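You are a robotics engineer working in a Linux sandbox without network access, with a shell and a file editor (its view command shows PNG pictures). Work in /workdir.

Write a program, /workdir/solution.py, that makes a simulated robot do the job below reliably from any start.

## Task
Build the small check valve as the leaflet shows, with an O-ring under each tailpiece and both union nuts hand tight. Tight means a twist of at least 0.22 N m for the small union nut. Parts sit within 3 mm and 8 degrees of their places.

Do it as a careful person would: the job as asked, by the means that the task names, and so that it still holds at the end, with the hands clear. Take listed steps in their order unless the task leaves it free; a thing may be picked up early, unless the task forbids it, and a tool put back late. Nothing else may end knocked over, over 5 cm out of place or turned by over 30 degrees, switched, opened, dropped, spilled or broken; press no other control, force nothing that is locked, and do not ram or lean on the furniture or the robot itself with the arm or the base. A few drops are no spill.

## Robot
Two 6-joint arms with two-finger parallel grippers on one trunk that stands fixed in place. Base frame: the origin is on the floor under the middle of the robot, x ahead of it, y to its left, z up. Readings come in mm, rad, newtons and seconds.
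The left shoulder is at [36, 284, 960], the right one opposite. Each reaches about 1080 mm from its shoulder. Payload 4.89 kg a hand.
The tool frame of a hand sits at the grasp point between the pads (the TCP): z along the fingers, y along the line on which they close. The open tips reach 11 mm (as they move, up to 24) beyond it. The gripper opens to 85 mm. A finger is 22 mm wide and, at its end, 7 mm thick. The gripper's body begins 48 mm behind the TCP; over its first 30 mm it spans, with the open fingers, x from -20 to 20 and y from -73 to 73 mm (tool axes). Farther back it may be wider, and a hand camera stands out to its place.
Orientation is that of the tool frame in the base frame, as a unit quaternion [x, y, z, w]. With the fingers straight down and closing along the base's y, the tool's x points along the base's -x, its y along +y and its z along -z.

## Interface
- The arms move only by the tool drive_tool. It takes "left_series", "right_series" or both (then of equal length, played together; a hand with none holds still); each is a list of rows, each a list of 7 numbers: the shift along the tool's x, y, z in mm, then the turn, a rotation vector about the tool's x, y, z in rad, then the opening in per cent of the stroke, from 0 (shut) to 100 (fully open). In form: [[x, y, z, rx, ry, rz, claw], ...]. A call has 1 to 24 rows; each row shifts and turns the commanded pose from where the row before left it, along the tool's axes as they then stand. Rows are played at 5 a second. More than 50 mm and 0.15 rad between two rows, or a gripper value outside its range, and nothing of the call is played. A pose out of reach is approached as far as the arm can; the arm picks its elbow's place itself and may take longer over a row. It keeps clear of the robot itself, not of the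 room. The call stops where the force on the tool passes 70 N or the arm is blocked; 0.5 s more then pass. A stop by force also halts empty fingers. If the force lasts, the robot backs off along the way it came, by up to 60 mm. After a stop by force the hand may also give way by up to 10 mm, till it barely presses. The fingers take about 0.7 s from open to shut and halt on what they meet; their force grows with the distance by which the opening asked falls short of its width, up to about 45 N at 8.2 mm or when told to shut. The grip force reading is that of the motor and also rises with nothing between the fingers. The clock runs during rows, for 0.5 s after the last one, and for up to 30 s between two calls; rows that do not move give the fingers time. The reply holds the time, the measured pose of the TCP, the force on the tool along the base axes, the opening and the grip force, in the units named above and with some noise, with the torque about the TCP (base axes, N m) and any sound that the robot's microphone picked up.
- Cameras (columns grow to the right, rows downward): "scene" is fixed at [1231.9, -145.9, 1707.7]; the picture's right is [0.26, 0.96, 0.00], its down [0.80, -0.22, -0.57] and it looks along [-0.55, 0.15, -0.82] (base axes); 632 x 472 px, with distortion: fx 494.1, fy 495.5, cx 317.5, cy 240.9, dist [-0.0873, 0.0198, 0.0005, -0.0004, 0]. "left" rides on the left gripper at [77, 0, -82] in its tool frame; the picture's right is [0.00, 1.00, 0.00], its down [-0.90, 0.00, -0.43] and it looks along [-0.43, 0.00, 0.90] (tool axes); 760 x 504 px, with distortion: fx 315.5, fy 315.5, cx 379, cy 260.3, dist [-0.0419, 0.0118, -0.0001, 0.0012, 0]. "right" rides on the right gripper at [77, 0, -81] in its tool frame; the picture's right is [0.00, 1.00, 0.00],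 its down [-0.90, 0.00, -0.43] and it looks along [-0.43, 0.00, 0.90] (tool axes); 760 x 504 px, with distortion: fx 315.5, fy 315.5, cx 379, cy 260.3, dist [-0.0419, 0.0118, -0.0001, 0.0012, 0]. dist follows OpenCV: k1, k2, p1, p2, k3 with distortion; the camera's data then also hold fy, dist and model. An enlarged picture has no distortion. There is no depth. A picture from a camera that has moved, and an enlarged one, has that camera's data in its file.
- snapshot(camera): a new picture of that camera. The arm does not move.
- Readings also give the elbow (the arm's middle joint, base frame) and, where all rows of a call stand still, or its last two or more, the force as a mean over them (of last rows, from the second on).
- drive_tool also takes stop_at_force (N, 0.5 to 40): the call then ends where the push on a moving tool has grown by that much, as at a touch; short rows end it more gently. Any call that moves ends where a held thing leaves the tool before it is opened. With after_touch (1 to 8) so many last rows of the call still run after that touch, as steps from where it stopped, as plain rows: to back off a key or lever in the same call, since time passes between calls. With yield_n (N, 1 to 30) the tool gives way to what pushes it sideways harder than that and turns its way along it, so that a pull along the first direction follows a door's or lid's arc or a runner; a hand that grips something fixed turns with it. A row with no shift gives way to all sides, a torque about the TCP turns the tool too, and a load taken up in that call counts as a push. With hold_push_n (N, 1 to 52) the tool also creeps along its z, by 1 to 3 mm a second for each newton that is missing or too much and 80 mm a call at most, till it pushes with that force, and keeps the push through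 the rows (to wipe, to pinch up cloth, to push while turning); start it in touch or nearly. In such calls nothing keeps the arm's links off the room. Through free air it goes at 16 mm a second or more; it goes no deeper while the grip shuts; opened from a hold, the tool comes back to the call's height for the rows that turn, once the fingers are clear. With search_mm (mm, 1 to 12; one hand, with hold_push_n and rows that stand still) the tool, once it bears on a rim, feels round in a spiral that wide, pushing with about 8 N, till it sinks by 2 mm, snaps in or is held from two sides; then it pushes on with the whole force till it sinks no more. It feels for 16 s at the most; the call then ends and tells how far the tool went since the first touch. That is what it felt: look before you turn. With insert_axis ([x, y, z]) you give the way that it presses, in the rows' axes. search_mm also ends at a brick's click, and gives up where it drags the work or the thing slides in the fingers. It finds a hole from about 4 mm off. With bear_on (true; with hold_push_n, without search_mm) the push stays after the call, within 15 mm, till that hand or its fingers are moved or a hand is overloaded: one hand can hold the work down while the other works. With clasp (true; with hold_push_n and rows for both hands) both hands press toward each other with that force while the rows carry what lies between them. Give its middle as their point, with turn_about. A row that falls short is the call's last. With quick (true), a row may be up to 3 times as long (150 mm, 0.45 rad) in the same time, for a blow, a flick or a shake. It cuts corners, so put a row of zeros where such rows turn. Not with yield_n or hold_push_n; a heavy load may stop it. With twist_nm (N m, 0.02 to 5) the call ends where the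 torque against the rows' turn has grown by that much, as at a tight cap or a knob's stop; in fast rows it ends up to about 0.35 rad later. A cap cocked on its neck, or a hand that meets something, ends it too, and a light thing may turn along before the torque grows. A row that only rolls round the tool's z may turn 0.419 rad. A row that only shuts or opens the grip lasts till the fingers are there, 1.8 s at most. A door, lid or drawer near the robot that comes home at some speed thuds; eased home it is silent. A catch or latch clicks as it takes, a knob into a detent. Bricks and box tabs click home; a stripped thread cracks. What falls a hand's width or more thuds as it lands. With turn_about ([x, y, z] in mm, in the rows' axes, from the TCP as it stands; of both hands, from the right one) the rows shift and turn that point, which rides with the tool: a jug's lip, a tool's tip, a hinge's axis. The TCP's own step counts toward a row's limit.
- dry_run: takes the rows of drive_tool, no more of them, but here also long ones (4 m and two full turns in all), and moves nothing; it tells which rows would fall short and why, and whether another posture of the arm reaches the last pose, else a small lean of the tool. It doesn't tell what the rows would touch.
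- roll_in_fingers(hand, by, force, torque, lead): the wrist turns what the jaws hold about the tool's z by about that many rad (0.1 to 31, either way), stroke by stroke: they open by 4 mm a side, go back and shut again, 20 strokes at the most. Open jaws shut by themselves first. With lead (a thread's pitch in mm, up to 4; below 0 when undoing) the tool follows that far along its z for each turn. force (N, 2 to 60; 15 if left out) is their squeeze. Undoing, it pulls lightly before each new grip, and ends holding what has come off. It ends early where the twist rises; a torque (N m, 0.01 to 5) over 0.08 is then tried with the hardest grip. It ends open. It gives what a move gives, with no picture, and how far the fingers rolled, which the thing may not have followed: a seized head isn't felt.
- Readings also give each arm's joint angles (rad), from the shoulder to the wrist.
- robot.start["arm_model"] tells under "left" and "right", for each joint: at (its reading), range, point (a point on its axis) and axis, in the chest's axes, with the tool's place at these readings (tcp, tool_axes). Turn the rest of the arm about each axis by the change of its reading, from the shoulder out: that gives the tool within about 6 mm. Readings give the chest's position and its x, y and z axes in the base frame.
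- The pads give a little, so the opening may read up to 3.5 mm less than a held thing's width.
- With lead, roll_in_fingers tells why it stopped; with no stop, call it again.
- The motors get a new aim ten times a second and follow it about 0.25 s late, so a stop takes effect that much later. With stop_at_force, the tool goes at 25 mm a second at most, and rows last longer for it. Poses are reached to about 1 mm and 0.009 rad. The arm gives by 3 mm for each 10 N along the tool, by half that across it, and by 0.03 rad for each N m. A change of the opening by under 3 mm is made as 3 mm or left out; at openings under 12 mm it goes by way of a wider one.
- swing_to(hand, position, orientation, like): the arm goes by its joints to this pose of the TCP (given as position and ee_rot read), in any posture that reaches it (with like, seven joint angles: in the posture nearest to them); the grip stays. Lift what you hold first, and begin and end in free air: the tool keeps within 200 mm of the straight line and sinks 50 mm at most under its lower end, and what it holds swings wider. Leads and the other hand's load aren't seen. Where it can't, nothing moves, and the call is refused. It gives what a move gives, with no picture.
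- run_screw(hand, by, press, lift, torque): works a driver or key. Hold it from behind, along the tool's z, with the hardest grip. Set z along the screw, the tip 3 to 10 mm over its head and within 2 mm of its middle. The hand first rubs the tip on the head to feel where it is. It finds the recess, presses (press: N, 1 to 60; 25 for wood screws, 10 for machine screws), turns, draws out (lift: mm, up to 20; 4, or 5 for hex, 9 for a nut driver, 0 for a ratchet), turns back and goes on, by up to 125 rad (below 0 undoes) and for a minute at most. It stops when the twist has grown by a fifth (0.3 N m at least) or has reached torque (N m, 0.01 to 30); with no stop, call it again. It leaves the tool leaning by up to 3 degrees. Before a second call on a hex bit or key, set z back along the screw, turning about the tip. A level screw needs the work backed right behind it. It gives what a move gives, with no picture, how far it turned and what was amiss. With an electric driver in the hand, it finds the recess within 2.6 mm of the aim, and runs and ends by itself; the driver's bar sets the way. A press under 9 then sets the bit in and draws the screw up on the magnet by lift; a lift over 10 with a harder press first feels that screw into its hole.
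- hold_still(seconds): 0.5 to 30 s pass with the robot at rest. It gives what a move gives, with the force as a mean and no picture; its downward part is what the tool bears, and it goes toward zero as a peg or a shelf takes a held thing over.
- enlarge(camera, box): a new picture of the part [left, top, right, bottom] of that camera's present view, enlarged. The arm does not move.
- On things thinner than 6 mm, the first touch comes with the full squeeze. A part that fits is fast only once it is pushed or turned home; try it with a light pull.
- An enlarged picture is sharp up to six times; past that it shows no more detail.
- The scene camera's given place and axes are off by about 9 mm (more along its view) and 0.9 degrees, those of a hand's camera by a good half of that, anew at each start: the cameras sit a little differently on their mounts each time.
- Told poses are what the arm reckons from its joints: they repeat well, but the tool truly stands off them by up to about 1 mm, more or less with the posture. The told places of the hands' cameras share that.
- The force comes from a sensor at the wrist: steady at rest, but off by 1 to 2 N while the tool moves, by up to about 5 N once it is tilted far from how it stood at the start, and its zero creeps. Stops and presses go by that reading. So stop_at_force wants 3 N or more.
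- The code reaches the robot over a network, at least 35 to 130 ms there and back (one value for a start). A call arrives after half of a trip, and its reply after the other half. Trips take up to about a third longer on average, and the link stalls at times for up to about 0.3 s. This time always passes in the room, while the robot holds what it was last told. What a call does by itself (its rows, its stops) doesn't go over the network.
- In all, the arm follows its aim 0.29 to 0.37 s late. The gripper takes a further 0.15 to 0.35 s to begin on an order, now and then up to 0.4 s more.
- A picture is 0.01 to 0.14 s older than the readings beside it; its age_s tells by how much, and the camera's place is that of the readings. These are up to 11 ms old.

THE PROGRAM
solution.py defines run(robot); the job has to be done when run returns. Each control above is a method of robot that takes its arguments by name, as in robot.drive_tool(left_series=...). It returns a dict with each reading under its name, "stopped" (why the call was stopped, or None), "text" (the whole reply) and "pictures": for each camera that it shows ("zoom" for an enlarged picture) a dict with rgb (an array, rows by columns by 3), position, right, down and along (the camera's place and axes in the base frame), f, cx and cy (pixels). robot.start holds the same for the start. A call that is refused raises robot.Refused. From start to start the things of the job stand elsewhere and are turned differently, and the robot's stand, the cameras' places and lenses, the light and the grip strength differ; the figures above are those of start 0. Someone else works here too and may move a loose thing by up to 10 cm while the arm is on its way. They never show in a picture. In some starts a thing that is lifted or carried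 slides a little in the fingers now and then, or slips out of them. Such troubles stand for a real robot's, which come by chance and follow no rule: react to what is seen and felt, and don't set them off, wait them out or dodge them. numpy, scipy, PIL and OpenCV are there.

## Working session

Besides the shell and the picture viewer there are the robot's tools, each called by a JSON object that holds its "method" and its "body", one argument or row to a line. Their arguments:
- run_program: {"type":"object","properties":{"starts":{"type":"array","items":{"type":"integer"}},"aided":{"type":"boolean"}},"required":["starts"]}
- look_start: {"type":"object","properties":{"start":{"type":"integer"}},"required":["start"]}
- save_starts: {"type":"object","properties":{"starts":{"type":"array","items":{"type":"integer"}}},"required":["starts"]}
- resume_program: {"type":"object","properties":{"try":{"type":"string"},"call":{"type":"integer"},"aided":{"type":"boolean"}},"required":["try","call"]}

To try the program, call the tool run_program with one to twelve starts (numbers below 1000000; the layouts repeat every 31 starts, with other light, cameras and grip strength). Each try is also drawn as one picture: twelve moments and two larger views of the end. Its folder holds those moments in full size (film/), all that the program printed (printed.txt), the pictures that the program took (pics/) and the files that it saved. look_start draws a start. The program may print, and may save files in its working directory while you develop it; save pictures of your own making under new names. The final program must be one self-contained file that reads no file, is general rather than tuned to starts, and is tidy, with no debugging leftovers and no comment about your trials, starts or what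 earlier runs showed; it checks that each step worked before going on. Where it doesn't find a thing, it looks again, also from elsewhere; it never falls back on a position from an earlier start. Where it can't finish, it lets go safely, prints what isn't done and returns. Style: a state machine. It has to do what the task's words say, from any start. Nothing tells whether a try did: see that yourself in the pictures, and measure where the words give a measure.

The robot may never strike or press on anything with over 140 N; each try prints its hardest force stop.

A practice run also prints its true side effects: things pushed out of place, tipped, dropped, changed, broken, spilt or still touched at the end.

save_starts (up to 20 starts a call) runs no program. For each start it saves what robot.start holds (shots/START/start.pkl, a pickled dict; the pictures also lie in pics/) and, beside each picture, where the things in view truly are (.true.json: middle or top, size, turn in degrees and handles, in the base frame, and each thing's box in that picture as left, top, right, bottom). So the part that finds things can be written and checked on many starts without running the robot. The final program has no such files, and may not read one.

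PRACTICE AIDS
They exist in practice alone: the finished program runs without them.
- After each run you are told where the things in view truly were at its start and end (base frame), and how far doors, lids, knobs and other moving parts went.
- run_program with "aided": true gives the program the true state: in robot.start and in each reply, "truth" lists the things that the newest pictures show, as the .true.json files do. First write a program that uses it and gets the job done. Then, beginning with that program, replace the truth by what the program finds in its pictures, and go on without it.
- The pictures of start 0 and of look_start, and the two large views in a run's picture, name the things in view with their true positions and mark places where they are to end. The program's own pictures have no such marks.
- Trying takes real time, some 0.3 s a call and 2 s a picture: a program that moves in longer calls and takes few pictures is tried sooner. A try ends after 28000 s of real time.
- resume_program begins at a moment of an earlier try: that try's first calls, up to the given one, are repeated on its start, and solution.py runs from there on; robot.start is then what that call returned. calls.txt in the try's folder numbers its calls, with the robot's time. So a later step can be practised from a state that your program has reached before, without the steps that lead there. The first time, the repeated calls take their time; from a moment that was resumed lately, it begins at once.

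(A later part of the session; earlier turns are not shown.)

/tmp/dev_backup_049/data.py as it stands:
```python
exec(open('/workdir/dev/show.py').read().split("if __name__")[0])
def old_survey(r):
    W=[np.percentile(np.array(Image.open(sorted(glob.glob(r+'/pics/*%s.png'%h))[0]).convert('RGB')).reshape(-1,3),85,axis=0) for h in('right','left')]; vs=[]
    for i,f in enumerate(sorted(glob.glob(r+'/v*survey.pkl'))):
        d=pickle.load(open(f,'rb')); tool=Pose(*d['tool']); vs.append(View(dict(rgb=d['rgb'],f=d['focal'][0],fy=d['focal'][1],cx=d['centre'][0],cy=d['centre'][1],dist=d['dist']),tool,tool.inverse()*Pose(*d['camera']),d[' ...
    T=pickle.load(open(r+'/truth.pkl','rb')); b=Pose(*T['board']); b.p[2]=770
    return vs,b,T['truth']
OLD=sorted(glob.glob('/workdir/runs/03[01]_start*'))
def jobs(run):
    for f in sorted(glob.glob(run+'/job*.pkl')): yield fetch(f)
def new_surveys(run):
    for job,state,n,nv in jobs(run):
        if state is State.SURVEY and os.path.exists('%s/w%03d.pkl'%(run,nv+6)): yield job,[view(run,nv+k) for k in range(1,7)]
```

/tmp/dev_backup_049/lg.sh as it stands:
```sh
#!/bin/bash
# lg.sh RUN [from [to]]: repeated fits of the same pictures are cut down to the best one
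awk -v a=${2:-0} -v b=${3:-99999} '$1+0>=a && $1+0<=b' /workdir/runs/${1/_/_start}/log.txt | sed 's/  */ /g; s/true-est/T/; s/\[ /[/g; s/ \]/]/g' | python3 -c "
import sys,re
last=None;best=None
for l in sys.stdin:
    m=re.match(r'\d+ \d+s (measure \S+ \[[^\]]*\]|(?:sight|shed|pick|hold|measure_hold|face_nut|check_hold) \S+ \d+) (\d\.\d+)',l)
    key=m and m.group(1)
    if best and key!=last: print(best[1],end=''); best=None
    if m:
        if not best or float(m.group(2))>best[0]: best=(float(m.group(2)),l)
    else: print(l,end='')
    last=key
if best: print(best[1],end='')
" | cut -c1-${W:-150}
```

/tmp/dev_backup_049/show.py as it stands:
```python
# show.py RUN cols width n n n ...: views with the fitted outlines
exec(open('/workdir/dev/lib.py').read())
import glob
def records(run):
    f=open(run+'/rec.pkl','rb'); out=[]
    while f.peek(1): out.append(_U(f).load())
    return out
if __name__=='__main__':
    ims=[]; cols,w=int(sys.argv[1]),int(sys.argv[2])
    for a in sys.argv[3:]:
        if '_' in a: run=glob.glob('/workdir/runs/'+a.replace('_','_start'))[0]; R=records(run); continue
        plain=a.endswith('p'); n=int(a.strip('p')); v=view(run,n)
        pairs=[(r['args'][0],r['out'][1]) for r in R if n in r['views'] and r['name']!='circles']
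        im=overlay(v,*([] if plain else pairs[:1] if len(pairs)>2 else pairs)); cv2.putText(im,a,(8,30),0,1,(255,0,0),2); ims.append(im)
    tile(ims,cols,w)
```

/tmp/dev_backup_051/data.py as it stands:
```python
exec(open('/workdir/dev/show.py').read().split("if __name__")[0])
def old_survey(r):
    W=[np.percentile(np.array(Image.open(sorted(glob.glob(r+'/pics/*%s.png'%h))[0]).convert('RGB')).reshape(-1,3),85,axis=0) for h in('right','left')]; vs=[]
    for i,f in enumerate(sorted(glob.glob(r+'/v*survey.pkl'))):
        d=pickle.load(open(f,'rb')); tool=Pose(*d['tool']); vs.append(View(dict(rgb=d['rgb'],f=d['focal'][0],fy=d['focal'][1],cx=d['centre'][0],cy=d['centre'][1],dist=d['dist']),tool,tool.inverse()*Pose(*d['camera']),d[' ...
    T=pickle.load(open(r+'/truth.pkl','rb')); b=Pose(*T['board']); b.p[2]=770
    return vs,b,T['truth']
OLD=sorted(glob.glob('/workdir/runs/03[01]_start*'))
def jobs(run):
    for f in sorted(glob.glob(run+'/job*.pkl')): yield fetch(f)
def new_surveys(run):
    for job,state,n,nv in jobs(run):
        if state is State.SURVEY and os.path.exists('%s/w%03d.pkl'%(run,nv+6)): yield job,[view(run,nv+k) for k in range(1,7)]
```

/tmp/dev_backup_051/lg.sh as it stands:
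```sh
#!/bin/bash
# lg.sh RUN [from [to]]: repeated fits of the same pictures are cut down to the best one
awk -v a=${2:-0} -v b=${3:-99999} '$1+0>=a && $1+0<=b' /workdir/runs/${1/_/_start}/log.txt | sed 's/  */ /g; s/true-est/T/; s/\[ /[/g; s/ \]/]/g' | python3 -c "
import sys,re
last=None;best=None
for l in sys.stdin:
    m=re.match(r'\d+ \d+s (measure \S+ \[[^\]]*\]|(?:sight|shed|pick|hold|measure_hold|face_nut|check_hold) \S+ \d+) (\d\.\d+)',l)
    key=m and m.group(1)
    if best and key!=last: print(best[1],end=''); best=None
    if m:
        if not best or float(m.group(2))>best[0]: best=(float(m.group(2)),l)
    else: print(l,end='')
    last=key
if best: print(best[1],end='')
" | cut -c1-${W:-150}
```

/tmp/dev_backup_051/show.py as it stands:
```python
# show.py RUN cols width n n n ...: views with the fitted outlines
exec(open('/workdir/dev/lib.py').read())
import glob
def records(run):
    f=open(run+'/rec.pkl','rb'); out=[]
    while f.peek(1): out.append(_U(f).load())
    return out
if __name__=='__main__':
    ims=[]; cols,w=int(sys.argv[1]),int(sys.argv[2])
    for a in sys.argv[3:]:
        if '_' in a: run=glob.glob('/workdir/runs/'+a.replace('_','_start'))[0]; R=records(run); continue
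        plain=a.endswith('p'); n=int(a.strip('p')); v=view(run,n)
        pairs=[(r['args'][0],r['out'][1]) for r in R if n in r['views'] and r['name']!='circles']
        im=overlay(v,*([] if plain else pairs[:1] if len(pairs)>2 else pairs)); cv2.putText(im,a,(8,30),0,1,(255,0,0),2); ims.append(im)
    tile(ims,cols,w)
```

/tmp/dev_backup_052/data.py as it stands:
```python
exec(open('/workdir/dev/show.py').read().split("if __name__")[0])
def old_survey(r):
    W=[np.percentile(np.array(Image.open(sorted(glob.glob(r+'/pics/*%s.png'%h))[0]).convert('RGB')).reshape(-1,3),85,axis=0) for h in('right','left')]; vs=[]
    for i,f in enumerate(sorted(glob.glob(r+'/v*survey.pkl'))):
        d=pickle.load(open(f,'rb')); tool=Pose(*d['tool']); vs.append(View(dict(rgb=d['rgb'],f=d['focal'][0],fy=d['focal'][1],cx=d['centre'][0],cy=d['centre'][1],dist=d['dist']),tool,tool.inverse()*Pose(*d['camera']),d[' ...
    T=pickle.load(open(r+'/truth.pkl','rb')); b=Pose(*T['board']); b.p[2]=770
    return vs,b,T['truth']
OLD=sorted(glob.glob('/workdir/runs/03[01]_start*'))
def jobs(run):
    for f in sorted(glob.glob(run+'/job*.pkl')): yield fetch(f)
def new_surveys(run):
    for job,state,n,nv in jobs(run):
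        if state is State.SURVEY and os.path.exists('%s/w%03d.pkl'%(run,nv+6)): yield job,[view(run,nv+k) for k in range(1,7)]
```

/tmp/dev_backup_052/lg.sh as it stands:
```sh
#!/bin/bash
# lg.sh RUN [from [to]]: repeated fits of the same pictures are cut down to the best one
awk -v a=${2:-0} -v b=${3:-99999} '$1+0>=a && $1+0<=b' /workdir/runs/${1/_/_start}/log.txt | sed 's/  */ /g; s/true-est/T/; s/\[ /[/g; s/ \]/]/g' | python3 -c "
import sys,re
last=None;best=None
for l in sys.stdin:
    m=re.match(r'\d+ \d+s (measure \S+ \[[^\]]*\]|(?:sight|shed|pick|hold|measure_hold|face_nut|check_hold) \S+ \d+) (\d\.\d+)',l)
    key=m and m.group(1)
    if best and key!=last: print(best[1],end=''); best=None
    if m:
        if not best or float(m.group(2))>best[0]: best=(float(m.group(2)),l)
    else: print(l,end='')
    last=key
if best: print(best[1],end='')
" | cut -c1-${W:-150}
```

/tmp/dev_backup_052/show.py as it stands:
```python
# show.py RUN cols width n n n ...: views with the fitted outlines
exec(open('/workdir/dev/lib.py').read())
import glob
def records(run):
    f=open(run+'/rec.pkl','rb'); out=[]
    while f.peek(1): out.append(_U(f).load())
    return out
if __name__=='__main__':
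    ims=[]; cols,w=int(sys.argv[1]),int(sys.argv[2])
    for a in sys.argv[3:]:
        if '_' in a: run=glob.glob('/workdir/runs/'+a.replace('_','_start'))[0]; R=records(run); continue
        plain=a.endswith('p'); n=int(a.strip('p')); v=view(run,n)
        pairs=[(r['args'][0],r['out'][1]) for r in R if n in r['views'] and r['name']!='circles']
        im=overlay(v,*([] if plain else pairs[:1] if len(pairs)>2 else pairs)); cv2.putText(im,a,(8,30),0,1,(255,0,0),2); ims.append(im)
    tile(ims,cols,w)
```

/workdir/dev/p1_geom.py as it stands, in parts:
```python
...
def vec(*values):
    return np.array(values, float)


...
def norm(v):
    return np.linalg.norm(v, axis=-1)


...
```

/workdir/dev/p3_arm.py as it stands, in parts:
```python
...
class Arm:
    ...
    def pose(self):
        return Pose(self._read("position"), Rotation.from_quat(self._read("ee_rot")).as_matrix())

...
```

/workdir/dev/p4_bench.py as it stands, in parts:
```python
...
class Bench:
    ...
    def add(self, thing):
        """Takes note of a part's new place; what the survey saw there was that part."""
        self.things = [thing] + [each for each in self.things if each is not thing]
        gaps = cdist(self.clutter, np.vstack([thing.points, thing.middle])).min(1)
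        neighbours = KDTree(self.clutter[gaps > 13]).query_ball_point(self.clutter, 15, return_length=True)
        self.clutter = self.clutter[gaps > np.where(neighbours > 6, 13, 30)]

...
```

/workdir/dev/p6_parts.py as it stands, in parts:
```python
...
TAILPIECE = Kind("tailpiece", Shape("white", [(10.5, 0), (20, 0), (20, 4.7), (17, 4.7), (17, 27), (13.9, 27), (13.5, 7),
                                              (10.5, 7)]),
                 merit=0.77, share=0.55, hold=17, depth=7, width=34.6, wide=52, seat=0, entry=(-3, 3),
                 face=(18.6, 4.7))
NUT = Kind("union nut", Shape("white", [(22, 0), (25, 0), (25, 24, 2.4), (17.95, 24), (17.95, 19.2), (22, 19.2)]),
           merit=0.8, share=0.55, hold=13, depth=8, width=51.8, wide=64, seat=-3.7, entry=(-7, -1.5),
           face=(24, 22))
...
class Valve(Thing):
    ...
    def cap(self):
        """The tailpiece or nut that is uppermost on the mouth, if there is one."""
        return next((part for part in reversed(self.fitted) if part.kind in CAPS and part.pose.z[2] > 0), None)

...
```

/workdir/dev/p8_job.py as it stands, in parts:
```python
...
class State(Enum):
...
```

{"method": "run_program", "body": {
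  "starts": [238,239,240,241,242,243,244,245,246,247,248,249],
  "aided": true
}}

```text
start 238: the program ran to its end; ended at 1256 s after 757 calls; force stops 0; side effects: none; picture: runs/054_start238/film.png
truly, at the start (base frame, mm): clear valve body middle [735.0, -75.0, 823.0], turned 110.0 degrees; grey ball cage middle [874.0, -49.0, 795.0], turned -57.0 degrees; orange check ball middle [807.0, 11.0, 783.0], turned -100.0 degrees; thick seat seal middle [895.0, -110.0, 781.0], turned 0.0 degrees; small tailpiece middle [634.0, 20.0, 783.0], turned 23.0 degrees; small tailpiece middle [880.0, -167.0, 780.0], turned -12.0 degrees; white seat carrier middle [803.0, -60.0, 785.0], turned 173.0 degrees; thin o-ring middle [565.0, -15.0, 780.0], turned 0.0 degrees; small union nut middle [970.0, -15.0, 782.0], turned 0.0 degrees; thin o-ring middle [565.0, -100.0, 780.0], turned 0.0 degrees; small union nut middle [994.0, -110.0, 782.0], turned 146.0 degrees; inlet union nut middle [595.0, 198.0, 791.0], turned -114.0 degrees; inlet tailpiece middle [578.0, 206.0, 791.0], turned 66.0 degrees; clear check valve middle [650.0, 174.0, 791.0], turned 66.0 degrees; outlet union nut middle [706.0, 149.0, 791.0], turned 66.0 degrees; valve leaflet middle [618.0, 410.0, 893.0], turned -1.0 degrees
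truly, at the end (base frame, mm): clear valve body middle [770.0, -18.0, 851.0], turned 149.0 degrees; grey ball cage middle [771.0, -18.0, 846.0], turned -59.0 degrees; orange check ball middle [771.0, -18.0, 857.0], turned -72.0 degrees; thick seat seal middle [771.0, -18.0, 873.0], turned 11.0 degrees; small tailpiece middle [771.0, -18.0, 917.0], turned 19.0 degrees; small tailpiece middle [771.0, -18.0, 785.0], turned 17.0 degrees; white seat carrier middle [770.0, -18.0, 889.0], turned -177.0 degrees; small union nut middle [770.0, -18.0, 901.0], turned 112.0 degrees; small union nut middle [770.0, -18.0, 800.0], turned 22.0 degrees; valve leaflet middle [618.0, 410.0, 893.0], turned -1.0 degrees
truly, parts that move: desk sign back leaf turns from -20 (shut) to 0 (open) degrees: 0 at the start, 0 to 0 on the way, 0 at the end
nut tight at 0.36 N m
nut tight at 0.39 N m

start 239: the program ran to its end; ended at 1126 s after 693 calls; force stops 0; side effects: none; picture: runs/054_start239/film.png
truly, at the start (base frame, mm): clear valve body middle [570.0, 103.0, 823.0], turned -13.0 degrees; grey ball cage middle [763.0, 64.0, 795.0], turned 98.0 degrees; orange check ball middle [644.0, -15.0, 783.0], turned -146.0 degrees; thick seat seal middle [745.0, -10.0, 781.0], turned 0.0 degrees; small tailpiece middle [483.0, 55.0, 783.0], turned 79.0 degrees; small tailpiece middle [545.0, -50.0, 783.0], turned -30.0 degrees; white seat carrier middle [562.0, 34.0, 783.0], turned 21.0 degrees; thin o-ring middle [415.0, 85.0, 780.0], turned 0.0 degrees; small union nut middle [726.0, 142.0, 780.0], turned 5.0 degrees; thin o-ring middle [415.0, 0.0, 780.0], turned 0.0 degrees; small union nut middle [840.0, -72.0, 778.0], turned -87.0 degrees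; outlet union nut middle [556.0, 249.0, 791.0], turned 66.0 degrees; clear check valve middle [500.0, 274.0, 791.0], turned 66.0 degrees; outlet tailpiece middle [573.0, 241.0, 791.0], turned -114.0 degrees; inlet union nut middle [445.0, 298.0, 791.0], turned -114.0 degrees; inlet tailpiece middle [428.0, 306.0, 791.0], turned 66.0 degrees
truly, at the end (base frame, mm): clear valve body middle [650.0, 39.0, 851.0], turned -1.0 degrees; grey ball cage middle [650.0, 39.0, 846.0], turned 119.0 degrees; orange check ball middle [650.0, 39.0, 857.0], turned -90.0 degrees; small tailpiece middle [651.0, 39.0, 785.0], turned -73.0 degrees; small tailpiece middle [651.0, 39.0, 917.0], turned -29.0 degrees; white seat carrier middle [650.0, 39.0, 889.0], turned 24.0 degrees; small union nut middle [650.0, 39.0, 901.0], turned -169.0 degrees; thin o-ring middle [650.0, 39.0, 800.0], turned 6.0 degrees; small union nut middle [650.0, 39.0, 800.0], turned -91.0 degrees; valve leaflet middle [470.0, 508.0, 893.0], turned 2.0 degrees
truly, parts that move: desk sign back leaf turns from -20 (shut) to 0 (open) degrees: 0 at the start, 0 to 0 on the way, 0 at the end
nut tight at 0.38 N m
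nut tight at 0.38 N m

start 240: the program ran to its end; ended at 1672 s after 995 calls; force stops 0; side effects: none; picture: runs/054_start240/film.png
truly, at the start (base frame, mm): clear valve body middle [618.0, -105.0, 822.0], turned -176.0 degrees; grey ball cage middle [752.0, -85.0, 796.0], turned 0.0 degrees; orange check ball middle [698.0, -165.0, 783.0], turned 97.0 degrees; thick seat seal middle [795.0, -160.0, 781.0], turned 0.0 degrees; small tailpiece middle [532.0, -93.0, 783.0], turned -19.0 degrees; small tailpiece middle [453.0, -6.0, 781.0], turned 173.0 degrees; white seat carrier middle [691.0, -23.0, 784.0], turned 137.0 degrees; thin o-ring middle [465.0, -65.0, 780.0], turned 0.0 degrees; small union nut middle [870.0, -65.0, 782.0], turned 0.0 degrees; thin o-ring middle [465.0, -150.0, 780.0], turned 0.0 degrees; small union nut middle [992.0, -177.0, 779.0], turned -71.0 degrees; clear check valve middle [550.0, 124.0, 791.0], turned 66.0 degrees; inlet union nut middle [495.0, 148.0, 791.0], turned -114.0 degrees; inlet tailpiece middle [478.0, 156.0, 791.0], turned 66.0 degrees; outlet union nut middle [606.0, 99.0, 791.0], turned 66.0 degrees; outlet tailpiece middle [623.0, 91.0, 791.0], turned -114.0 degrees
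truly, at the end (base frame, mm): clear valve body middle [692.0, -108.0, 851.0], turned 173.0 degrees; small tailpiece middle [693.0, -108.0, 785.0], turned 29.0 degrees; small tailpiece middle [693.0, -108.0, 917.0], turned 159.0 degrees; white seat carrier middle [692.0, -108.0, 889.0], turned 127.0 degrees; small union nut middle [692.0, -108.0, 901.0], turned 173.0 degrees; small union nut middle [692.0, -108.0, 800.0], turned -155.0 degrees
truly, parts that move: desk sign back leaf turns from -20 (shut) to 0 (open) degrees: 0 at the start, 0 to 0 on the way, 0 at the end
fetch: the union nut is no longer at [870. -65. 782.]
nut tight at 0.36 N m
insert: the union nut does not go onto the valve
fetch: the tailpiece is no longer in its place
fetch: the tailpiece is no longer in its place
nut tight at 0.41 N m

start 241: the program ran to its end; ended at 1202 s after 709 calls; force stops 0; side effects: none; picture: runs/054_start241/film.png
truly, at the start (base frame, mm): clear valve body middle [714.0, 28.0, 823.0], turned -24.0 degrees; grey ball cage middle [740.0, -97.0, 795.0], turned -39.0 degrees; orange check ball middle [644.0, 66.0, 781.0], turned -28.0 degrees; thick seat seal middle [697.0, -145.0, 781.0], turned -45.0 degrees; small tailpiece middle [605.0, 166.0, 780.0], turned 54.0 degrees; small tailpiece middle [481.0, -8.0, 780.0], turned 177.0 degrees; white seat carrier middle [686.0, 103.0, 773.0], turned 155.0 degrees; thin o-ring middle [530.0, 156.0, 780.0], turned -45.0 degrees; small union nut middle [788.0, -165.0, 782.0], turned 100.0 degrees; thin o-ring middle [470.0, 95.0, 780.0], turned -45.0 degrees; small union nut middle [861.0, -301.0, 772.0], turned -48.0 degrees; inlet tailpiece middle [696.0, 303.0, 791.0], turned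 21.0 degrees; inlet union nut middle [702.0, 286.0, 791.0], turned -159.0 degrees; clear check valve middle [724.0, 228.0, 791.0], turned 21.0 degrees; outlet union nut middle [746.0, 171.0, 791.0], turned 21.0 degrees; plywood valve board middle [665.0, -42.0, 769.0], turned -45.0 degrees
truly, at the end (base frame, mm): clear valve body middle [664.0, -42.0, 851.0], turned -48.0 degrees; grey ball cage middle [664.0, -42.0, 846.0], turned -37.0 degrees; thick seat seal middle [664.0, -42.0, 873.0], turned -41.0 degrees; small tailpiece middle [664.0, -42.0, 917.0], turned 49.0 degrees; white seat carrier middle [664.0, -42.0, 889.0], turned 165.0 degrees; small union nut middle [664.0, -42.0, 901.0], turned -71.0 degrees; small union nut middle [664.0, -42.0, 800.0], turned -140.0 degrees
nut tight at 0.37 N m
nut tight at 0.36 N m

start 242: the program ran to its end; ended at 1277 s after 765 calls; force stops 0; side effects: none; picture: runs/054_start242/film.png
truly, at the start (base frame, mm): clear valve body middle [780.0, -3.0, 823.0], turned 167.0 degrees; grey ball cage middle [880.0, 16.0, 795.0], turned 50.0 degrees; orange check ball middle [734.0, -90.0, 781.0], turned -53.0 degrees; thick seat seal middle [895.0, -110.0, 781.0], turned 0.0 degrees; small tailpiece middle [780.0, -167.0, 780.0], turned -31.0 degrees; small tailpiece middle [583.0, -165.0, 780.0], turned 173.0 degrees; white seat carrier middle [703.0, 58.0, 773.0], turned 179.0 degrees; thin o-ring middle [565.0, -15.0, 780.0], turned 0.0 degrees; small union nut middle [970.0, -15.0, 782.0], turned 0.0 degrees; thin o-ring middle [565.0, -100.0, 780.0], turned 0.0 degrees; small union nut middle [1058.0, -174.0, 778.0], turned -172.0 degrees; inlet tailpiece middle [578.0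, 206.0, 791.0], turned 66.0 degrees; inlet union nut middle [595.0, 198.0, 791.0], turned -114.0 degrees; valve leaflet middle [626.0, 412.0, 893.0], turned -1.0 degrees; clear check valve middle [650.0, 174.0, 791.0], turned 66.0 degrees; outlet union nut middle [706.0, 149.0, 791.0], turned 66.0 degrees
truly, at the end (base frame, mm): clear valve body middle [770.0, -20.0, 851.0], turned 161.0 degrees; grey ball cage middle [770.0, -20.0, 846.0], turned 34.0 degrees; thick seat seal middle [770.0, -20.0, 873.0], turned -6.0 degrees; small tailpiece middle [770.0, -19.0, 785.0], turned 37.0 degrees; small tailpiece middle [770.0, -19.0, 917.0], turned 163.0 degrees; white seat carrier middle [770.0, -20.0, 889.0], turned 173.0 degrees; small union nut middle [770.0, -20.0, 901.0], turned 176.0 degrees; small union nut middle [770.0, -20.0, 800.0], turned -6.0 degrees; valve leaflet middle [626.0, 412.0, 893.0], turned -1.0 degrees
truly, parts that move: desk sign back leaf turns from -20 (shut) to 0 (open) degrees: 0 at the start, 0 to 0 on the way, 0 at the end
nut tight at 0.38 N m
nut tight at 0.38 N m

start 243: the program ran to its end; ended at 1477 s after 875 calls; force stops 0; side effects: none; picture: runs/054_start243/film.png
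truly, at the start (base frame, mm): clear valve body middle [661.0, 21.0, 795.0], turned 23.0 degrees; grey ball cage middle [844.0, 1.0, 795.0], turned -6.0 degrees; orange check ball middle [606.0, 144.0, 771.0], turned 7.0 degrees; thick seat seal middle [845.0, -60.0, 781.0], turned 0.0 degrees; small tailpiece middle [774.0, -100.0, 784.0], turned -58.0 degrees; small tailpiece middle [575.0, -92.0, 783.0], turned -81.0 degrees; white seat carrier middle [620.0, 10.0, 783.0], turned -104.0 degrees; thin o-ring middle [515.0, 35.0, 780.0], turned 0.0 degrees; small union nut middle [920.0, 35.0, 782.0], turned 0.0 degrees; thin o-ring middle [515.0, -50.0, 780.0], turned 0.0 degrees; small union nut middle [1023.0, -63.0, 782.0], turned 98.0 degrees; inlet union nut middle [545.0, 248.0, 791.0], turned -114.0 degrees; inlet tailpiece middle [528.0, 256.0, 791.0], turned 66.0 degrees; clear check valve middle [600.0, 224.0, 791.0], turned 66.0 degrees; outlet union nut middle [656.0, 199.0, 791.0], turned 66.0 degrees; outlet tailpiece middle [673.0, 191.0, 791.0], turned -114.0 degrees
truly, at the end (base frame, mm): clear valve body middle [752.0, -9.0, 851.0], turned -52.0 degrees; small tailpiece middle [752.0, -9.0, 785.0], turned 66.0 degrees; small tailpiece middle [752.0, -9.0, 917.0], turned -74.0 degrees; white seat carrier middle [752.0, -9.0, 889.0], turned -103.0 degrees; small union nut middle [752.0, -9.0, 901.0], turned -169.0 degrees; thin o-ring middle [752.0, -9.0, 800.0], turned -23.0 degrees; small union nut middle [752.0, -9.0, 800.0], turned 72.0 degrees; valve leaflet middle [572.0, 435.0, 893.0], turned -1.0 degrees
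truly, parts that move: desk sign back leaf turns from -20 (shut) to 0 (open) degrees: 0 at the start, 0 to 0 on the way, 0 at the end
fetch: the cage is no longer at [844.   1. 795.]
nut tight at 0.36 N m
fetch: the right arm was stopped: stopped in row 20 (right hand): the held thing left the tool; the commanded pose is now the measured one
nut tight at 0.40 N m

start 244: the program ran to its end; ended at 1332 s after 782 calls; force stops 0; side effects: none; picture: runs/054_start244/film.png
truly, at the start (base frame, mm): clear valve body middle [716.0, 228.0, 784.0], turned 0.0 degrees; grey ball cage middle [766.0, 74.0, 796.0], turned -55.0 degrees; orange check ball middle [651.0, 7.0, 783.0], turned 54.0 degrees; thick seat seal middle [795.0, -10.0, 781.0], turned 0.0 degrees; small tailpiece middle [523.0, -66.0, 780.0], turned 92.0 degrees; small tailpiece middle [527.0, 83.0, 783.0], turned -150.0 degrees; white seat carrier middle [618.0, 169.0, 775.0], turned 179.0 degrees; thin o-ring middle [465.0, 85.0, 780.0], turned 0.0 degrees; small union nut middle [836.0, 92.0, 782.0], turned -117.0 degrees; thin o-ring middle [465.0, 0.0, 780.0], turned 0.0 degrees; small union nut middle [976.0, 72.0, 782.0], turned 177.0 degrees; valve leaflet middle [528.0, 531.0, 893.0], turned 1.0 degrees; clear check valve middle [550.0, 274.0, 791.0], turned 66.0 degrees; outlet union nut middle [606.0, 249.0, 791.0], turned 66.0 degrees; outlet tailpiece middle [623.0, 241.0, 791.0], turned -114.0 degrees; red desk sign middle [779.0, 396.0, 807.0], turned -16.0 degrees
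truly, at the end (base frame, mm): clear valve body middle [700.0, 39.0, 851.0], turned -52.0 degrees; grey ball cage middle [700.0, 40.0, 846.0], turned -58.0 degrees; orange check ball middle [700.0, 40.0, 857.0], turned 21.0 degrees; thick seat seal middle [700.0, 40.0, 873.0], turned -12.0 degrees; small tailpiece middle [700.0, 40.0, 785.0], turned -83.0 degrees; small tailpiece middle [700.0, 40.0, 917.0], turned -162.0 degrees; white seat carrier middle [700.0, 39.0, 889.0], turned 120.0 degrees; small union nut middle [700.0, 39.0, 901.0], turned 60.0 degrees; small union nut middle [700.0, 39.0, 800.0], turned 3.0 degrees; valve leaflet middle [528.0, 531.0, 893.0], turned 1.0 degrees
truly, parts that move: desk sign back leaf turns from -20 (shut) to 0 (open) degrees: 0 at the start, 0 to 0 on the way, 0 at the end
nut tight at 0.36 N m
nut tight at 0.35 N m

start 245: the program ran to its end; ended at 1186 s after 716 calls; force stops 0; side effects: none; picture: runs/054_start245/film.png
truly, at the start (base frame, mm): clear valve body middle [711.0, -88.0, 823.0], turned 169.0 degrees; grey ball cage middle [838.0, -39.0, 795.0], turned 176.0 degrees; orange check ball middle [655.0, -65.0, 781.0], turned -159.0 degrees; thick seat seal middle [845.0, -110.0, 781.0], turned 0.0 degrees; small tailpiece middle [540.0, 47.0, 780.0], turned -115.0 degrees; small tailpiece middle [829.0, -168.0, 780.0], turned 107.0 degrees; white seat carrier middle [683.0, 11.0, 784.0], turned -167.0 degrees; thin o-ring middle [515.0, -15.0, 780.0], turned 0.0 degrees; small union nut middle [834.0, 31.0, 782.0], turned -62.0 degrees; thin o-ring middle [515.0, -100.0, 780.0], turned 0.0 degrees; small union nut middle [938.0, -64.0, 782.0], turned -1.0 degrees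; inlet union nut middle [545.0, 198.0, 791.0], turned -114.0 degrees; inlet tailpiece middle [528.0, 206.0, 791.0], turned 66.0 degrees; clear check valve middle [600.0, 174.0, 791.0], turned 66.0 degrees; outlet union nut middle [656.0, 149.0, 791.0], turned 66.0 degrees; outlet tailpiece middle [673.0, 141.0, 791.0], turned -114.0 degrees
truly, at the end (base frame, mm): clear valve body middle [731.0, -62.0, 851.0], turned -145.0 degrees; grey ball cage middle [731.0, -61.0, 846.0], turned -137.0 degrees; orange check ball middle [731.0, -61.0, 857.0], turned -94.0 degrees; thick seat seal middle [731.0, -61.0, 873.0], turned 42.0 degrees; small tailpiece middle [731.0, -61.0, 917.0], turned -77.0 degrees; small tailpiece middle [731.0, -61.0, 785.0], turned -61.0 degrees; white seat carrier middle [731.0, -62.0, 889.0], turned -121.0 degrees; small union nut middle [731.0, -62.0, 800.0], turned -74.0 degrees; small union nut middle [731.0, -62.0, 901.0], turned -131.0 degrees; valve leaflet middle [570.0, 422.0, 893.0], turned 0.0 degrees
truly, parts that move: desk sign back leaf turns from -20 (shut) to 0 (open) degrees: 0 at the start, 0 to 0 on the way, 0 at the end
nut tight at 0.35 N m
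nut tight at 0.37 N m

start 246: the program ran to its end; ended at 1275 s after 784 calls; force stops 0; side effects: none; picture: runs/054_start246/film.png
truly, at the start (base frame, mm): clear valve body middle [653.0, 12.0, 823.0], turned 127.0 degrees; grey ball cage middle [745.0, 78.0, 796.0], turned 161.0 degrees; orange check ball middle [630.0, 89.0, 781.0], turned -74.0 degrees; thick seat seal middle [795.0, -10.0, 781.0], turned 0.0 degrees; small tailpiece middle [519.0, 128.0, 783.0], turned -95.0 degrees; small tailpiece middle [547.0, -31.0, 783.0], turned -8.0 degrees; white seat carrier middle [607.0, 167.0, 775.0], turned -1.0 degrees; thin o-ring middle [465.0, 85.0, 780.0], turned 0.0 degrees; small union nut middle [870.0, 85.0, 782.0], turned 0.0 degrees; thin o-ring middle [465.0, 0.0, 780.0], turned 0.0 degrees; small union nut middle [996.0, -32.0, 778.0], turned -64.0 degrees; inlet union nut middle [495.0, 298.0, 791.0], turned -114.0 degrees; inlet tailpiece middle [478.0, 306.0, 791.0], turned 66.0 degrees; clear check valve middle [550.0, 274.0, 791.0], turned 66.0 degrees; outlet union nut middle [606.0, 249.0, 791.0], turned 66.0 degrees; valve leaflet middle [519.0, 475.0, 893.0], turned 3.0 degrees
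truly, at the end (base frame, mm): clear valve body middle [701.0, 41.0, 851.0], turned 126.0 degrees; grey ball cage middle [701.0, 42.0, 846.0], turned 165.0 degrees; orange check ball middle [701.0, 42.0, 857.0], turned -35.0 degrees; thick seat seal middle [701.0, 41.0, 873.0], turned -5.0 degrees; small tailpiece middle [701.0, 42.0, 785.0], turned 110.0 degrees; small tailpiece middle [701.0, 42.0, 917.0], turned -17.0 degrees; white seat carrier middle [701.0, 41.0, 889.0], turned 162.0 degrees; small union nut middle [701.0, 41.0, 901.0], turned 176.0 degrees; small union nut middle [701.0, 41.0, 800.0], turned -153.0 degrees; valve leaflet middle [519.0, 475.0, 893.0], turned 3.0 degrees
truly, parts that move: desk sign back leaf turns from -20 (shut) to 0 (open) degrees: 0 at the start, 0 to 0 on the way, 0 at the end
nut tight at 0.37 N m
nut tight at 0.38 N m

start 247: the program ran to its end; ended at 1208 s after 719 calls; force stops 0; side effects: none; picture: runs/054_start247/film.png
truly, at the start (base frame, mm): clear valve body middle [657.0, 10.0, 823.0], turned -83.0 degrees; grey ball cage middle [756.0, 18.0, 796.0], turned -59.0 degrees; orange check ball middle [643.0, 83.0, 781.0], turned 61.0 degrees; thick seat seal middle [795.0, -60.0, 781.0], turned 0.0 degrees; small tailpiece middle [533.0, -90.0, 783.0], turned 8.0 degrees; small tailpiece middle [693.0, -99.0, 784.0], turned 129.0 degrees; white seat carrier middle [574.0, 3.0, 783.0], turned 95.0 degrees; thin o-ring middle [465.0, 35.0, 780.0], turned 0.0 degrees; small union nut middle [876.0, 3.0, 782.0], turned -23.0 degrees; thin o-ring middle [465.0, -50.0, 780.0], turned 0.0 degrees; small union nut middle [987.0, -4.0, 780.0], turned -18.0 degrees; outlet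 union nut middle [606.0, 199.0, 791.0], turned 66.0 degrees; outlet tailpiece middle [623.0, 191.0, 791.0], turned -114.0 degrees; clear check valve middle [550.0, 224.0, 791.0], turned 66.0 degrees; inlet union nut middle [495.0, 248.0, 791.0], turned -114.0 degrees; inlet tailpiece middle [478.0, 256.0, 791.0], turned 66.0 degrees
truly, at the end (base frame, mm): clear valve body middle [701.0, -10.0, 851.0], turned -93.0 degrees; grey ball cage middle [701.0, -9.0, 846.0], turned -55.0 degrees; orange check ball middle [701.0, -9.0, 857.0], turned 69.0 degrees; thick seat seal middle [701.0, -9.0, 873.0], turned 2.0 degrees; small tailpiece middle [701.0, -9.0, 785.0], turned -7.0 degrees; small tailpiece middle [701.0, -9.0, 917.0], turned 127.0 degrees; white seat carrier middle [701.0, -10.0, 889.0], turned 96.0 degrees; small union nut middle [701.0, -10.0, 901.0], turned 164.0 degrees; small union nut middle [701.0, -10.0, 800.0], turned 175.0 degrees; valve leaflet middle [520.0, 460.0, 893.0], turned 0.0 degrees
truly, parts that move: desk sign back leaf turns from -20 (shut) to 0 (open) degrees: 0 at the start, 0 to 0 on the way, 0 at the end
nut tight at 0.37 N m
nut tight at 0.36 N m

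start 248: the program ran to its end; ended at 1221 s after 730 calls; force stops 0; side effects: none; picture: runs/054_start248/film.png
truly, at the start (base frame, mm): clear valve body middle [707.0, 201.0, 785.0], turned 179.0 degrees; grey ball cage middle [867.0, 45.0, 795.0], turned 73.0 degrees; orange check ball middle [568.0, 25.0, 781.0], turned -104.0 degrees; thick seat seal middle [795.0, -60.0, 781.0], turned 0.0 degrees; small tailpiece middle [591.0, -102.0, 783.0], turned -156.0 degrees; small tailpiece middle [499.0, -114.0, 781.0], turned 12.0 degrees; white seat carrier middle [561.0, 102.0, 778.0], turned 173.0 degrees; thin o-ring middle [465.0, 35.0, 780.0], turned 0.0 degrees; small union nut middle [856.0, -48.0, 782.0], turned -6.0 degrees; thin o-ring middle [465.0, -50.0, 780.0], turned 0.0 degrees; small union nut middle [967.0, -110.0, 779.0], turned 156.0 degrees; clear check valve middle [550.0, 224.0, 791.0], turned 66.0 degrees; inlet union nut middle [495.0, 248.0, 791.0], turned -114.0 degrees; inlet tailpiece middle [478.0, 256.0, 791.0], turned 66.0 degrees; outlet union nut middle [606.0, 199.0, 791.0], turned 66.0 degrees; outlet tailpiece middle [623.0, 191.0, 791.0], turned -114.0 degrees
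truly, at the end (base frame, mm): clear valve body middle [700.0, -9.0, 851.0], turned 90.0 degrees; grey ball cage middle [700.0, -9.0, 846.0], turned 83.0 degrees; orange check ball middle [700.0, -9.0, 857.0], turned -112.0 degrees; thick seat seal middle [700.0, -9.0, 873.0], turned 7.0 degrees; small tailpiece middle [700.0, -9.0, 917.0], turned -153.0 degrees; small tailpiece middle [700.0, -9.0, 785.0], turned 1.0 degrees; white seat carrier middle [700.0, -9.0, 889.0], turned -179.0 degrees; small union nut middle [700.0, -9.0, 901.0], turned -172.0 degrees; small union nut middle [700.0, -9.0, 800.0], turned 40.0 degrees; valve leaflet middle [519.0, 469.0, 893.0], turned -2.0 degrees
truly, parts that move: desk sign back leaf turns from -20 (shut) to 0 (open) degrees: 0 at the start, 0 to 0 on the way, 0 at the end
nut tight at 0.37 N m
nut tight at 0.38 N m

start 249: the program ran to its end; ended at 1357 s after 809 calls; force stops 0; side effects: none; picture: runs/054_start249/film.png
truly, at the start (base frame, mm): clear valve body middle [770.0, 147.0, 784.0], turned 174.0 degrees; grey ball cage middle [825.0, -27.0, 795.0], turned 35.0 degrees; orange check ball middle [749.0, -19.0, 783.0], turned 69.0 degrees; thick seat seal middle [845.0, -110.0, 781.0], turned 0.0 degrees; small tailpiece middle [711.0, -147.0, 784.0], turned 51.0 degrees; small tailpiece middle [599.0, -82.0, 783.0], turned -73.0 degrees; white seat carrier middle [696.0, -29.0, 785.0], turned 76.0 degrees; thin o-ring middle [515.0, -15.0, 780.0], turned 0.0 degrees; small union nut middle [905.0, -8.0, 782.0], turned 109.0 degrees; thin o-ring middle [515.0, -100.0, 780.0], turned 0.0 degrees; small union nut middle [1031.0, -145.0, 779.0], turned 141.0 degrees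; valve leaflet middle [573.0, 422.0, 893.0], turned -1.0 degrees; inlet union nut middle [545.0, 198.0, 791.0], turned -114.0 degrees; inlet tailpiece middle [528.0, 206.0, 791.0], turned 66.0 degrees; clear check valve middle [600.0, 174.0, 791.0], turned 66.0 degrees; outlet union nut middle [656.0, 149.0, 791.0], turned 66.0 degrees
truly, at the end (base frame, mm): clear valve body middle [732.0, -60.0, 851.0], turned 174.0 degrees; small tailpiece middle [732.0, -59.0, 785.0], turned -54.0 degrees; small tailpiece middle [732.0, -59.0, 917.0], turned -66.0 degrees; white seat carrier middle [732.0, -60.0, 889.0], turned 76.0 degrees; thin o-ring middle [732.0, -60.0, 902.0], turned 3.0 degrees; small union nut middle [732.0, -60.0, 901.0], turned -71.0 degrees; small union nut middle [732.0, -60.0, 800.0], turned -1.0 degrees; valve leaflet middle [573.0, 422.0, 893.0], turned -1.0 degrees
truly, parts that move: desk sign back leaf turns from -20 (shut) to 0 (open) degrees: 0 at the start, 0 to 0 on the way, 0 at the end
insert: the right arm was stopped: stopped in row 6 (right hand): the held thing left the tool; the commanded pose is now the measured one
nut tight at 0.40 N m
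nut tight at 0.36 N m
```

```bash
cd /workdir; n=$(grep "does not go onto" runs/054_start240/log.txt | cut -d' ' -f1); W=165 dev/lg.sh 054_240 $((n-62)) $((n+165)) | grep -v "ring moved\|ring grip"; python3 dev/e37.py 054 | tail -4
```

```text
654 1038s feel pick False short [-0.1 -0. -0.] at [987.6 -177.5 794.9] w 64.0
657 1041s sight NUT 154 0.95 d(tool) [-0.4 0.3 0.6] [-32.8 0.1] w 52.0 T [-0.5 -0.4 1.2] t16
660 1052s sight NUT 155 0.96 d(tool) [-0. -0. -0.] [-32.8 0.1] w 52.0 T [-0.3 -0.2 0.5] t0
662 1057s feel put_down True short [-0.6 0.7 7.6] at [521.2 -155.2 796.] w 52.0
664 1060s == FETCH union nut
670 1072s measure TAILPIECE [156, 157] 0.68 [687.9 -109.5 903.] d [0.2 0.1 0.1] [0.6 0.8] T [-0. 0.3 0.6] t0
677 1084s measure NUT [158, 159] 0.90 [529.3 -150.6 769.8] d [-0.4 -0.5 0.] [-0.1 0.3] T [-0.3 0.5 0.2] t0
677 1084s grasp right cost -2 lean 0 tilt 0 0.2s
680 1089s pick NUT 160 0.94 d(tool) [0.1 0.2 -0.1] [-0. -0.2] w 64.8 T [-0.1 0.4 0.] t0
682 1092s feel pick False short [0.3 -0. -0.8] at [529.6 -150.5 794.4] w 64.8
685 1095s sight NUT 161 0.85 d(tool) [0.1 -0.1 -0.1] [0.5 -0.1] w 52.0 T [0.4 -0.5 0.3] t0
685 1095s == INSERT union nut
688 1100s sight NUT 162 0.81 d(tool) [-0.2 -0. 0.1] [0.3 -0.1] w 52.0 T [-0.3 -0.1 -0.5] t1
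692 1108s feel insert True short [0.7 0.1 6.5] at [688.9 -109.5 927.1] w 52.0
693 1108s sight NUT 164 0.64 d(tool) [0.1 0. -0.2] [-0. -0.1] w 52.0 T [0.6 -0.5 -0.6] t1
695 1111s sight NUT 165 0.79 d(tool) [-0.1 -0. 0.1] [0.3 -0.1] w 52.0 T [0.1 -0.5 -0.] t0
701 1121s measure TAILPIECE [166, 167] 0.76 [688.1 -109.6 903.1] d [0.3 -0. 0.2] [0.4 0.4] T [-0.2 0.5 -0.6] t0
704 1124s sight NUT 168 0.83 d(tool) [-0. 0. -0.] [0. 0.] w 52.0 T [0. -0.6 0.1] t0
708 1132s feel insert True short [-0. -0.2 7.] at [688.1 -110.1 927.5] w 52.0
709 1132s sight NUT 170 0.72 d(tool) [0.1 0. -0.1] [0. -0.1] w 52.0 T [0. -0.3 0.] t0
711 1134s sight NUT 171 0.82 d(tool) [-0.1 -0. 0.1] [0.1 0.1] w 52.0 T [0.4 -0.4 -0.2] t0
711 1134s PRINT insert: the union nut does not go onto the valve
711 1134s SETBACK
711 1134s == RECOVER union nut
714 1140s sight NUT 172 0.84 d(tool) [0. 0. -0.] [0.3 -0.1] w 52.0 T [-0.2 -0.7 0.6] t0
716 1145s feel put_down True short [0.4 -0.8 7.6] at [531. -141.6 794.4] w 52.0
721 1154s == SURVEY union nut
744 1193s survey n nut [531 -142 782] t0 | body [687 -112 849] t0
744 1193s == STAND union nut
744 1193s == CHECK union nut
750 1208s measure NUT [179, 180] 0.50 [689.3 -107.8 895.7] d [2.2 5.4 -5.3] [-1.2 -16.7] T [-3. -0.7 -107.2] t180
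750 1208s == FETCH union nut
756 1218s measure TAILPIECE [181, 182] 0.76 [687.8 -109.4 902.7] d [1.2 3.1 4.8] [0.8 0.7] T [-0. 0.2 0.8] t0
756 1218s PRINT fetch: the tailpiece is no longer in its place
756 1218s SETBACK
756 1218s == RECOVER tailpiece
759 1227s == SURVEY tailpiece
780 1261s survey n nut [529 -142 782] t0 | body [687 -112 849] t0 | piece [520 -220 780] t90
780 1261s == STAND tailpiece
780 1261s == CHECK tailpiece
786 1282s measure TAILPIECE [189, 190] 0.78 [688.1 -109.6 903.1] d [1.2 2.9 0.2] [0.4 0.6] T [-0.2 0.5 0.4] t0
786 1282s == FETCH union nut
792 1291s measure TAILPIECE [191, 192] 0.78 [688. -109.4 902.6] d [1.2 3.1 4.7] [0.5 0.6] T [-0.1 0.3 0.9] t0
792 1291s PRINT fetch: the tailpiece is no longer in its place
792 1291s SETBACK
792 1291s == RECOVER tailpiece
795 1300s == SURVEY tailpiece
816 1334s survey n nut [529 -142 782] t0 | body [685 -112 849] t0 | piece [511 -219 791] t90
816 1334s == STAND tailpiece
816 1334s == CHECK tailpiece
822 1354s measure TAILPIECE [199, 200] 0.79 [688. -109.5 902.8] d [2.6 2.9 -0.1] [0.5 0.7] T [-0.1 0.4 0.7] t0
822 1354s == FETCH tailpiece
829 1366s measure TAILPIECE [201, 202] 0.72 [688.1 -109.4 903.2] d [0.1 0.1 0.4] [0.2 0.5] T [-0.2 0.2 0.3] t0
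829 1366s grasp right cost -2 lean 0 tilt 1 0.2s
832 1370s pick TAILPIECE 203 0.83 d(tool) [0.1 0.2 0.1] [-0.1 0.] w 52.4 T [0. 0.2 0.4] t0
836 1375s feel pick False short [-0. 0.3 0.3] at [688.2 -108.8 936.4] w 52.4
839 1379s sight TAILPIECE 204 0.78 d(tool) [0.1 0.3 -0.1] [0.3 0.2] w 34.0 T [0. 0.3 0.4] t0
839 1379s == INSERT tailpiece
845 1388s circles 10.5 [205, 206] 0.96 [686.3 -112.3 902.9] d [0.8 0.]
848 1391s sight TAILPIECE 207 0.75 d(tool) [-0.1 -0.1 0.3] [0. 0.2] w 34.0 T [-0.2 -0.5 -0.3] t0
851 1394s feel insert True short [-0.2 0.5 3.3] at [686.1 -112.1 936.4] w 34.0
853 1397s == CHECK tailpiece
859 1405s measure TAILPIECE [209, 210] 0.79 [686. -112.3 902.7] d [-0.2 0.1 -0.2] [0.3 0.3] T [-0.1 0.2 0.8] t0
859 1405s == FETCH union nut
865 1414s measure TAILPIECE [211, 212] 0.78 [686.1 -112.4 903.] d [-0.1 -0. 0.1] [0.2 0.5] T [-0.1 0.3 0.5] t0
872 1427s measure NUT [213, 214] 0.90 [530.6 -141.7 770.] d [1.1 0.7 -0.5] [-0. 0.2] T [0.4 0.6 -0.] t0
872 1427s grasp right cost 2 lean 0 tilt 0 0.3s
876 1439s pick NUT 215 0.89 d(tool) [0.3 0.4 0.2] [0.1 0.2] w 64.4 T [-0. 0.7 0.2] t0
054:243 fetch union nut h 226 to valve 63 -> went ('30', 783)
054:249 insert tailpiece h 136 to valve 70 -> went ('6', 786)
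```

```bash
cd /workdir; W=165 dev/lg.sh 054_240 600 654 | grep -v "ring moved\|ring grip"; python3 - <<'EOF'
exec(open('/workdir/dev/data.py').read())
offs=[]
for run in sorted(glob.glob('/workdir/runs/05[0124]_start*')):
    J=list(jobs(run)); R=records(run)
    for i,(job,state,n,nv) in enumerate(J[:-1]):
        if state is State.CHECK and job.todo[0] is TAILPIECE and J[i+1][0].todo[0] is NUT:
            r=next(r for r in R if nv+1 in r['views']); B=[t for t in r['truth'] if t['name']=='clear valve body']; T=[t for t in r['truth'] if t['name']=='small tailpiece' and t['centre'][2]>870]
            if not(B and T): continue
            b,t=vec(*B[0]['centre']),vec(*T[0]['centre']); est=J[i+1][0].valve.cap().pose.p
            offs.append((norm((t-b)[:2]),norm(est[:2]),run[-12:],J[i-1][1].name))
for o in sorted(offs)[-12:]: print('%.1f %.1f'%o[:2],*o[2:])
print(len(offs),np.percentile([o[0] for o in offs],[50,75,90]),np.percentile([o[1] for o in offs],[50,75,90,95,100]))
EOF
```

```text
601 961s sight TAILPIECE 139 0.76 d(tool) [0.3 -0.7 0.3] [0.3 -0.4] w 34.4 T [0. 0.6 -0.7] t0
601 961s == INSERT tailpiece
604 965s sight TAILPIECE 140 0.67 d(tool) [4. -0.7 -0.4] [-2.9 0.2] w 34.0 T [4.2 -1.5 -4.6] t0
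607 968s feel insert True short [-0. -0.1 7.9] at [691.1 -111.6 940.8] w 34.0
609 970s sight TAILPIECE 142 0.63 d(tool) [-2.1 0.6 -0.8] [-3.7 -2.1] w 34.0 T [1.8 0.1 -5.2] t3
615 979s circles 10.5 [143, 144] 0.84 [687.9 -110.7 902.9] d [-0.2 -0.8]
618 982s sight TAILPIECE 145 0.77 d(tool) [0.2 0. -0.3] [-0.4 -0.3] w 34.0 T [0.6 2.1 -0.2] t0
623 987s feel insert True short [-0.3 0.5 3.7] at [687.6 -109.7 939.9] w 34.0
625 990s == CHECK tailpiece
631 997s measure TAILPIECE [147, 148] 0.64 [687.9 -109.6 902.9] d [-0.2 1. 0.] [-0.5 -0.5] T [0.3 0.7 0.6] t0
631 997s == FETCH union nut
638 1015s measure TAILPIECE [149, 150] 0.77 [687.9 -109.4 903.2] d [0.1 1.5 0.3] [0.4 0.6] T [0. 0.2 0.3] t0
645 1026s measure NUT [151, 152] 0.94 [989.3 -177.5 767.5] d [-0.1 1.1 -1.4] [16. 0.2] T [0.4 0.4 -0.1] t16
645 1026s grasp right cost 39 lean 35 tilt 19 0.3s
648 1030s pick NUT 153 0.97 d(tool) [-0.2 0.1 0.2] [-32.7 -0.] w 64.0 T [0.1 0.3 0.] t16
654 1038s feel pick False short [-0.1 -0. -0.] at [987.6 -177.5 794.9] w 64.0
1.4 0.5 052_start225 INSERT
1.4 0.6 054_start245 INSERT
1.4 0.7 052_start220 INSERT
1.4 0.7 050_start204 INSERT
1.4 0.7 054_start246 INSERT
1.4 1.0 050_start209 INSERT
1.4 1.2 052_start228 INSERT
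2.0 0.9 050_start210 INSERT
2.2 1.2 052_start223 INSERT
3.6 1.1 054_start240 INSERT
3.6 3.0 054_start240 SURVEY
8.0 0.6 050_start199 INSERT
83 [1.   1.   1.41] [0.48 0.72 0.93 1.12 3.  ]
```

```bash
cd /workdir; python3 - <<'EOF'
exec(open('/workdir/dev/data.py').read())
run='/workdir/runs/054_start240'; seen=set()
for r in records(run):
    n=r['views'][0]
    if 126<n<212 and n not in seen:
        seen.add(n); print(n,r['by'],[(t['name'][-5:],t['centre'],t['tilt']) for t in r['truth'] if t['name']=='clear valve body' or t['centre'][2]>890 and 'tail' in t['name']])
EOF
python3 dev/show.py 4 380 054_240 140 141p 142 143p 144p 145 147 148
```

```text
127 pick [(' body', [688.0, -110.0, 851.0], 180)]
128 sight [(' body', [688.0, -110.0, 851.0], 180)]
129 sight [(' body', [688.0, -110.0, 851.0], 180)]
131 shed_ring [(' body', [688.0, -110.0, 851.0], 180)]
132 find_top [(' body', [688.0, -110.0, 851.0], 180)]
134 find_top [(' body', [689.0, -110.0, 851.0], 180)]
136 inspect [(' body', [689.0, -110.0, 851.0], 180)]
138 pick [(' body', [689.0, -110.0, 851.0], 180)]
139 sight [(' body', [689.0, -110.0, 851.0], 180)]
140 sight [(' body', [689.0, -110.0, 851.0], 180), ('piece', [689.0, -109.0, 928.0], 0)]
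142 sight [(' body', [689.0, -110.0, 851.0], 180), ('piece', [692.0, -111.0, 938.0], 3)]
143 find_top [(' body', [689.0, -110.0, 851.0], 180), ('piece', [713.0, -103.0, 988.0], 3)]
145 sight [(' body', [689.0, -110.0, 851.0], 180), ('piece', [688.0, -109.0, 932.0], 0)]
147 find_at_seat [(' body', [686.0, -112.0, 851.0], 180), ('piece', [688.0, -109.0, 917.0], 0)]
149 find_at_seat [(' body', [686.0, -112.0, 851.0], 180), ('piece', [688.0, -109.0, 917.0], 0)]
151 inspect [(' body', [686.0, -112.0, 851.0], 180), ('piece', [688.0, -109.0, 917.0], 0)]
153 pick [(' body', [686.0, -112.0, 851.0], 180), ('piece', [688.0, -109.0, 917.0], 0)]
154 sight [(' body', [686.0, -112.0, 851.0], 180), ('piece', [688.0, -109.0, 917.0], 0)]
155 sight [(' body', [686.0, -112.0, 851.0], 180), ('piece', [688.0, -109.0, 917.0], 0)]
156 find_at_seat [(' body', [686.0, -112.0, 851.0], 180), ('piece', [688.0, -109.0, 917.0], 0)]
158 inspect [(' body', [686.0, -112.0, 851.0], 180), ('piece', [688.0, -109.0, 917.0], 0)]
160 pick [(' body', [686.0, -112.0, 851.0], 180), ('piece', [688.0, -109.0, 917.0], 0)]
161 sight [(' body', [686.0, -112.0, 851.0], 180), ('piece', [688.0, -109.0, 917.0], 0)]
162 sight [(' body', [686.0, -112.0, 851.0], 180), ('piece', [688.0, -109.0, 917.0], 0)]
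164 sight [(' body', [686.0, -112.0, 851.0], 180), ('piece', [688.0, -109.0, 916.0], 0)]
165 sight [(' body', [686.0, -112.0, 851.0], 180), ('piece', [688.0, -109.0, 916.0], 0)]
166 find_at_seat [(' body', [686.0, -112.0, 851.0], 180), ('piece', [688.0, -109.0, 916.0], 0)]
168 sight [(' body', [686.0, -112.0, 851.0], 180), ('piece', [688.0, -109.0, 916.0], 0)]
170 sight [(' body', [686.0, -112.0, 851.0], 180), ('piece', [688.0, -109.0, 917.0], 0)]
171 sight [(' body', [686.0, -112.0, 851.0], 180), ('piece', [688.0, -109.0, 916.0], 0)]
172 sight [(' body', [686.0, -112.0, 851.0], 180), ('piece', [688.0, -109.0, 916.0], 0)]
179 find_at_seat [(' body', [686.0, -112.0, 851.0], 180), ('piece', [688.0, -109.0, 917.0], 0)]
181 find_at_seat [(' body', [686.0, -112.0, 851.0], 180), ('piece', [688.0, -109.0, 917.0], 0)]
189 find_at_seat [(' body', [686.0, -112.0, 851.0], 180), ('piece', [688.0, -109.0, 917.0], 0)]
191 find_at_seat [(' body', [686.0, -112.0, 851.0], 180), ('piece', [688.0, -109.0, 917.0], 0)]
199 find_at_seat [(' body', [686.0, -112.0, 851.0], 180), ('piece', [688.0, -109.0, 917.0], 0)]
201 inspect [(' body', [686.0, -112.0, 851.0], 180), ('piece', [688.0, -109.0, 917.0], 0)]
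203 pick [(' body', [686.0, -112.0, 851.0], 180), ('piece', [688.0, -109.0, 917.0], 0)]
204 sight [(' body', [686.0, -112.0, 851.0], 180), ('piece', [688.0, -109.0, 951.0], 0)]
205 find_top [(' body', [686.0, -112.0, 851.0], 180), ('piece', [708.0, -125.0, 981.0], 4)]
207 sight [(' body', [686.0, -112.0, 851.0], 180), ('piece', [686.0, -113.0, 931.0], 0)]
209 find_at_seat [(' body', [686.0, -112.0, 851.0], 180), ('piece', [686.0, -112.0, 917.0], 0)]
211 find_at_seat [(' body', [686.0, -112.0, 851.0], 180), ('piece', [686.0, -112.0, 917.0], 0)]
```

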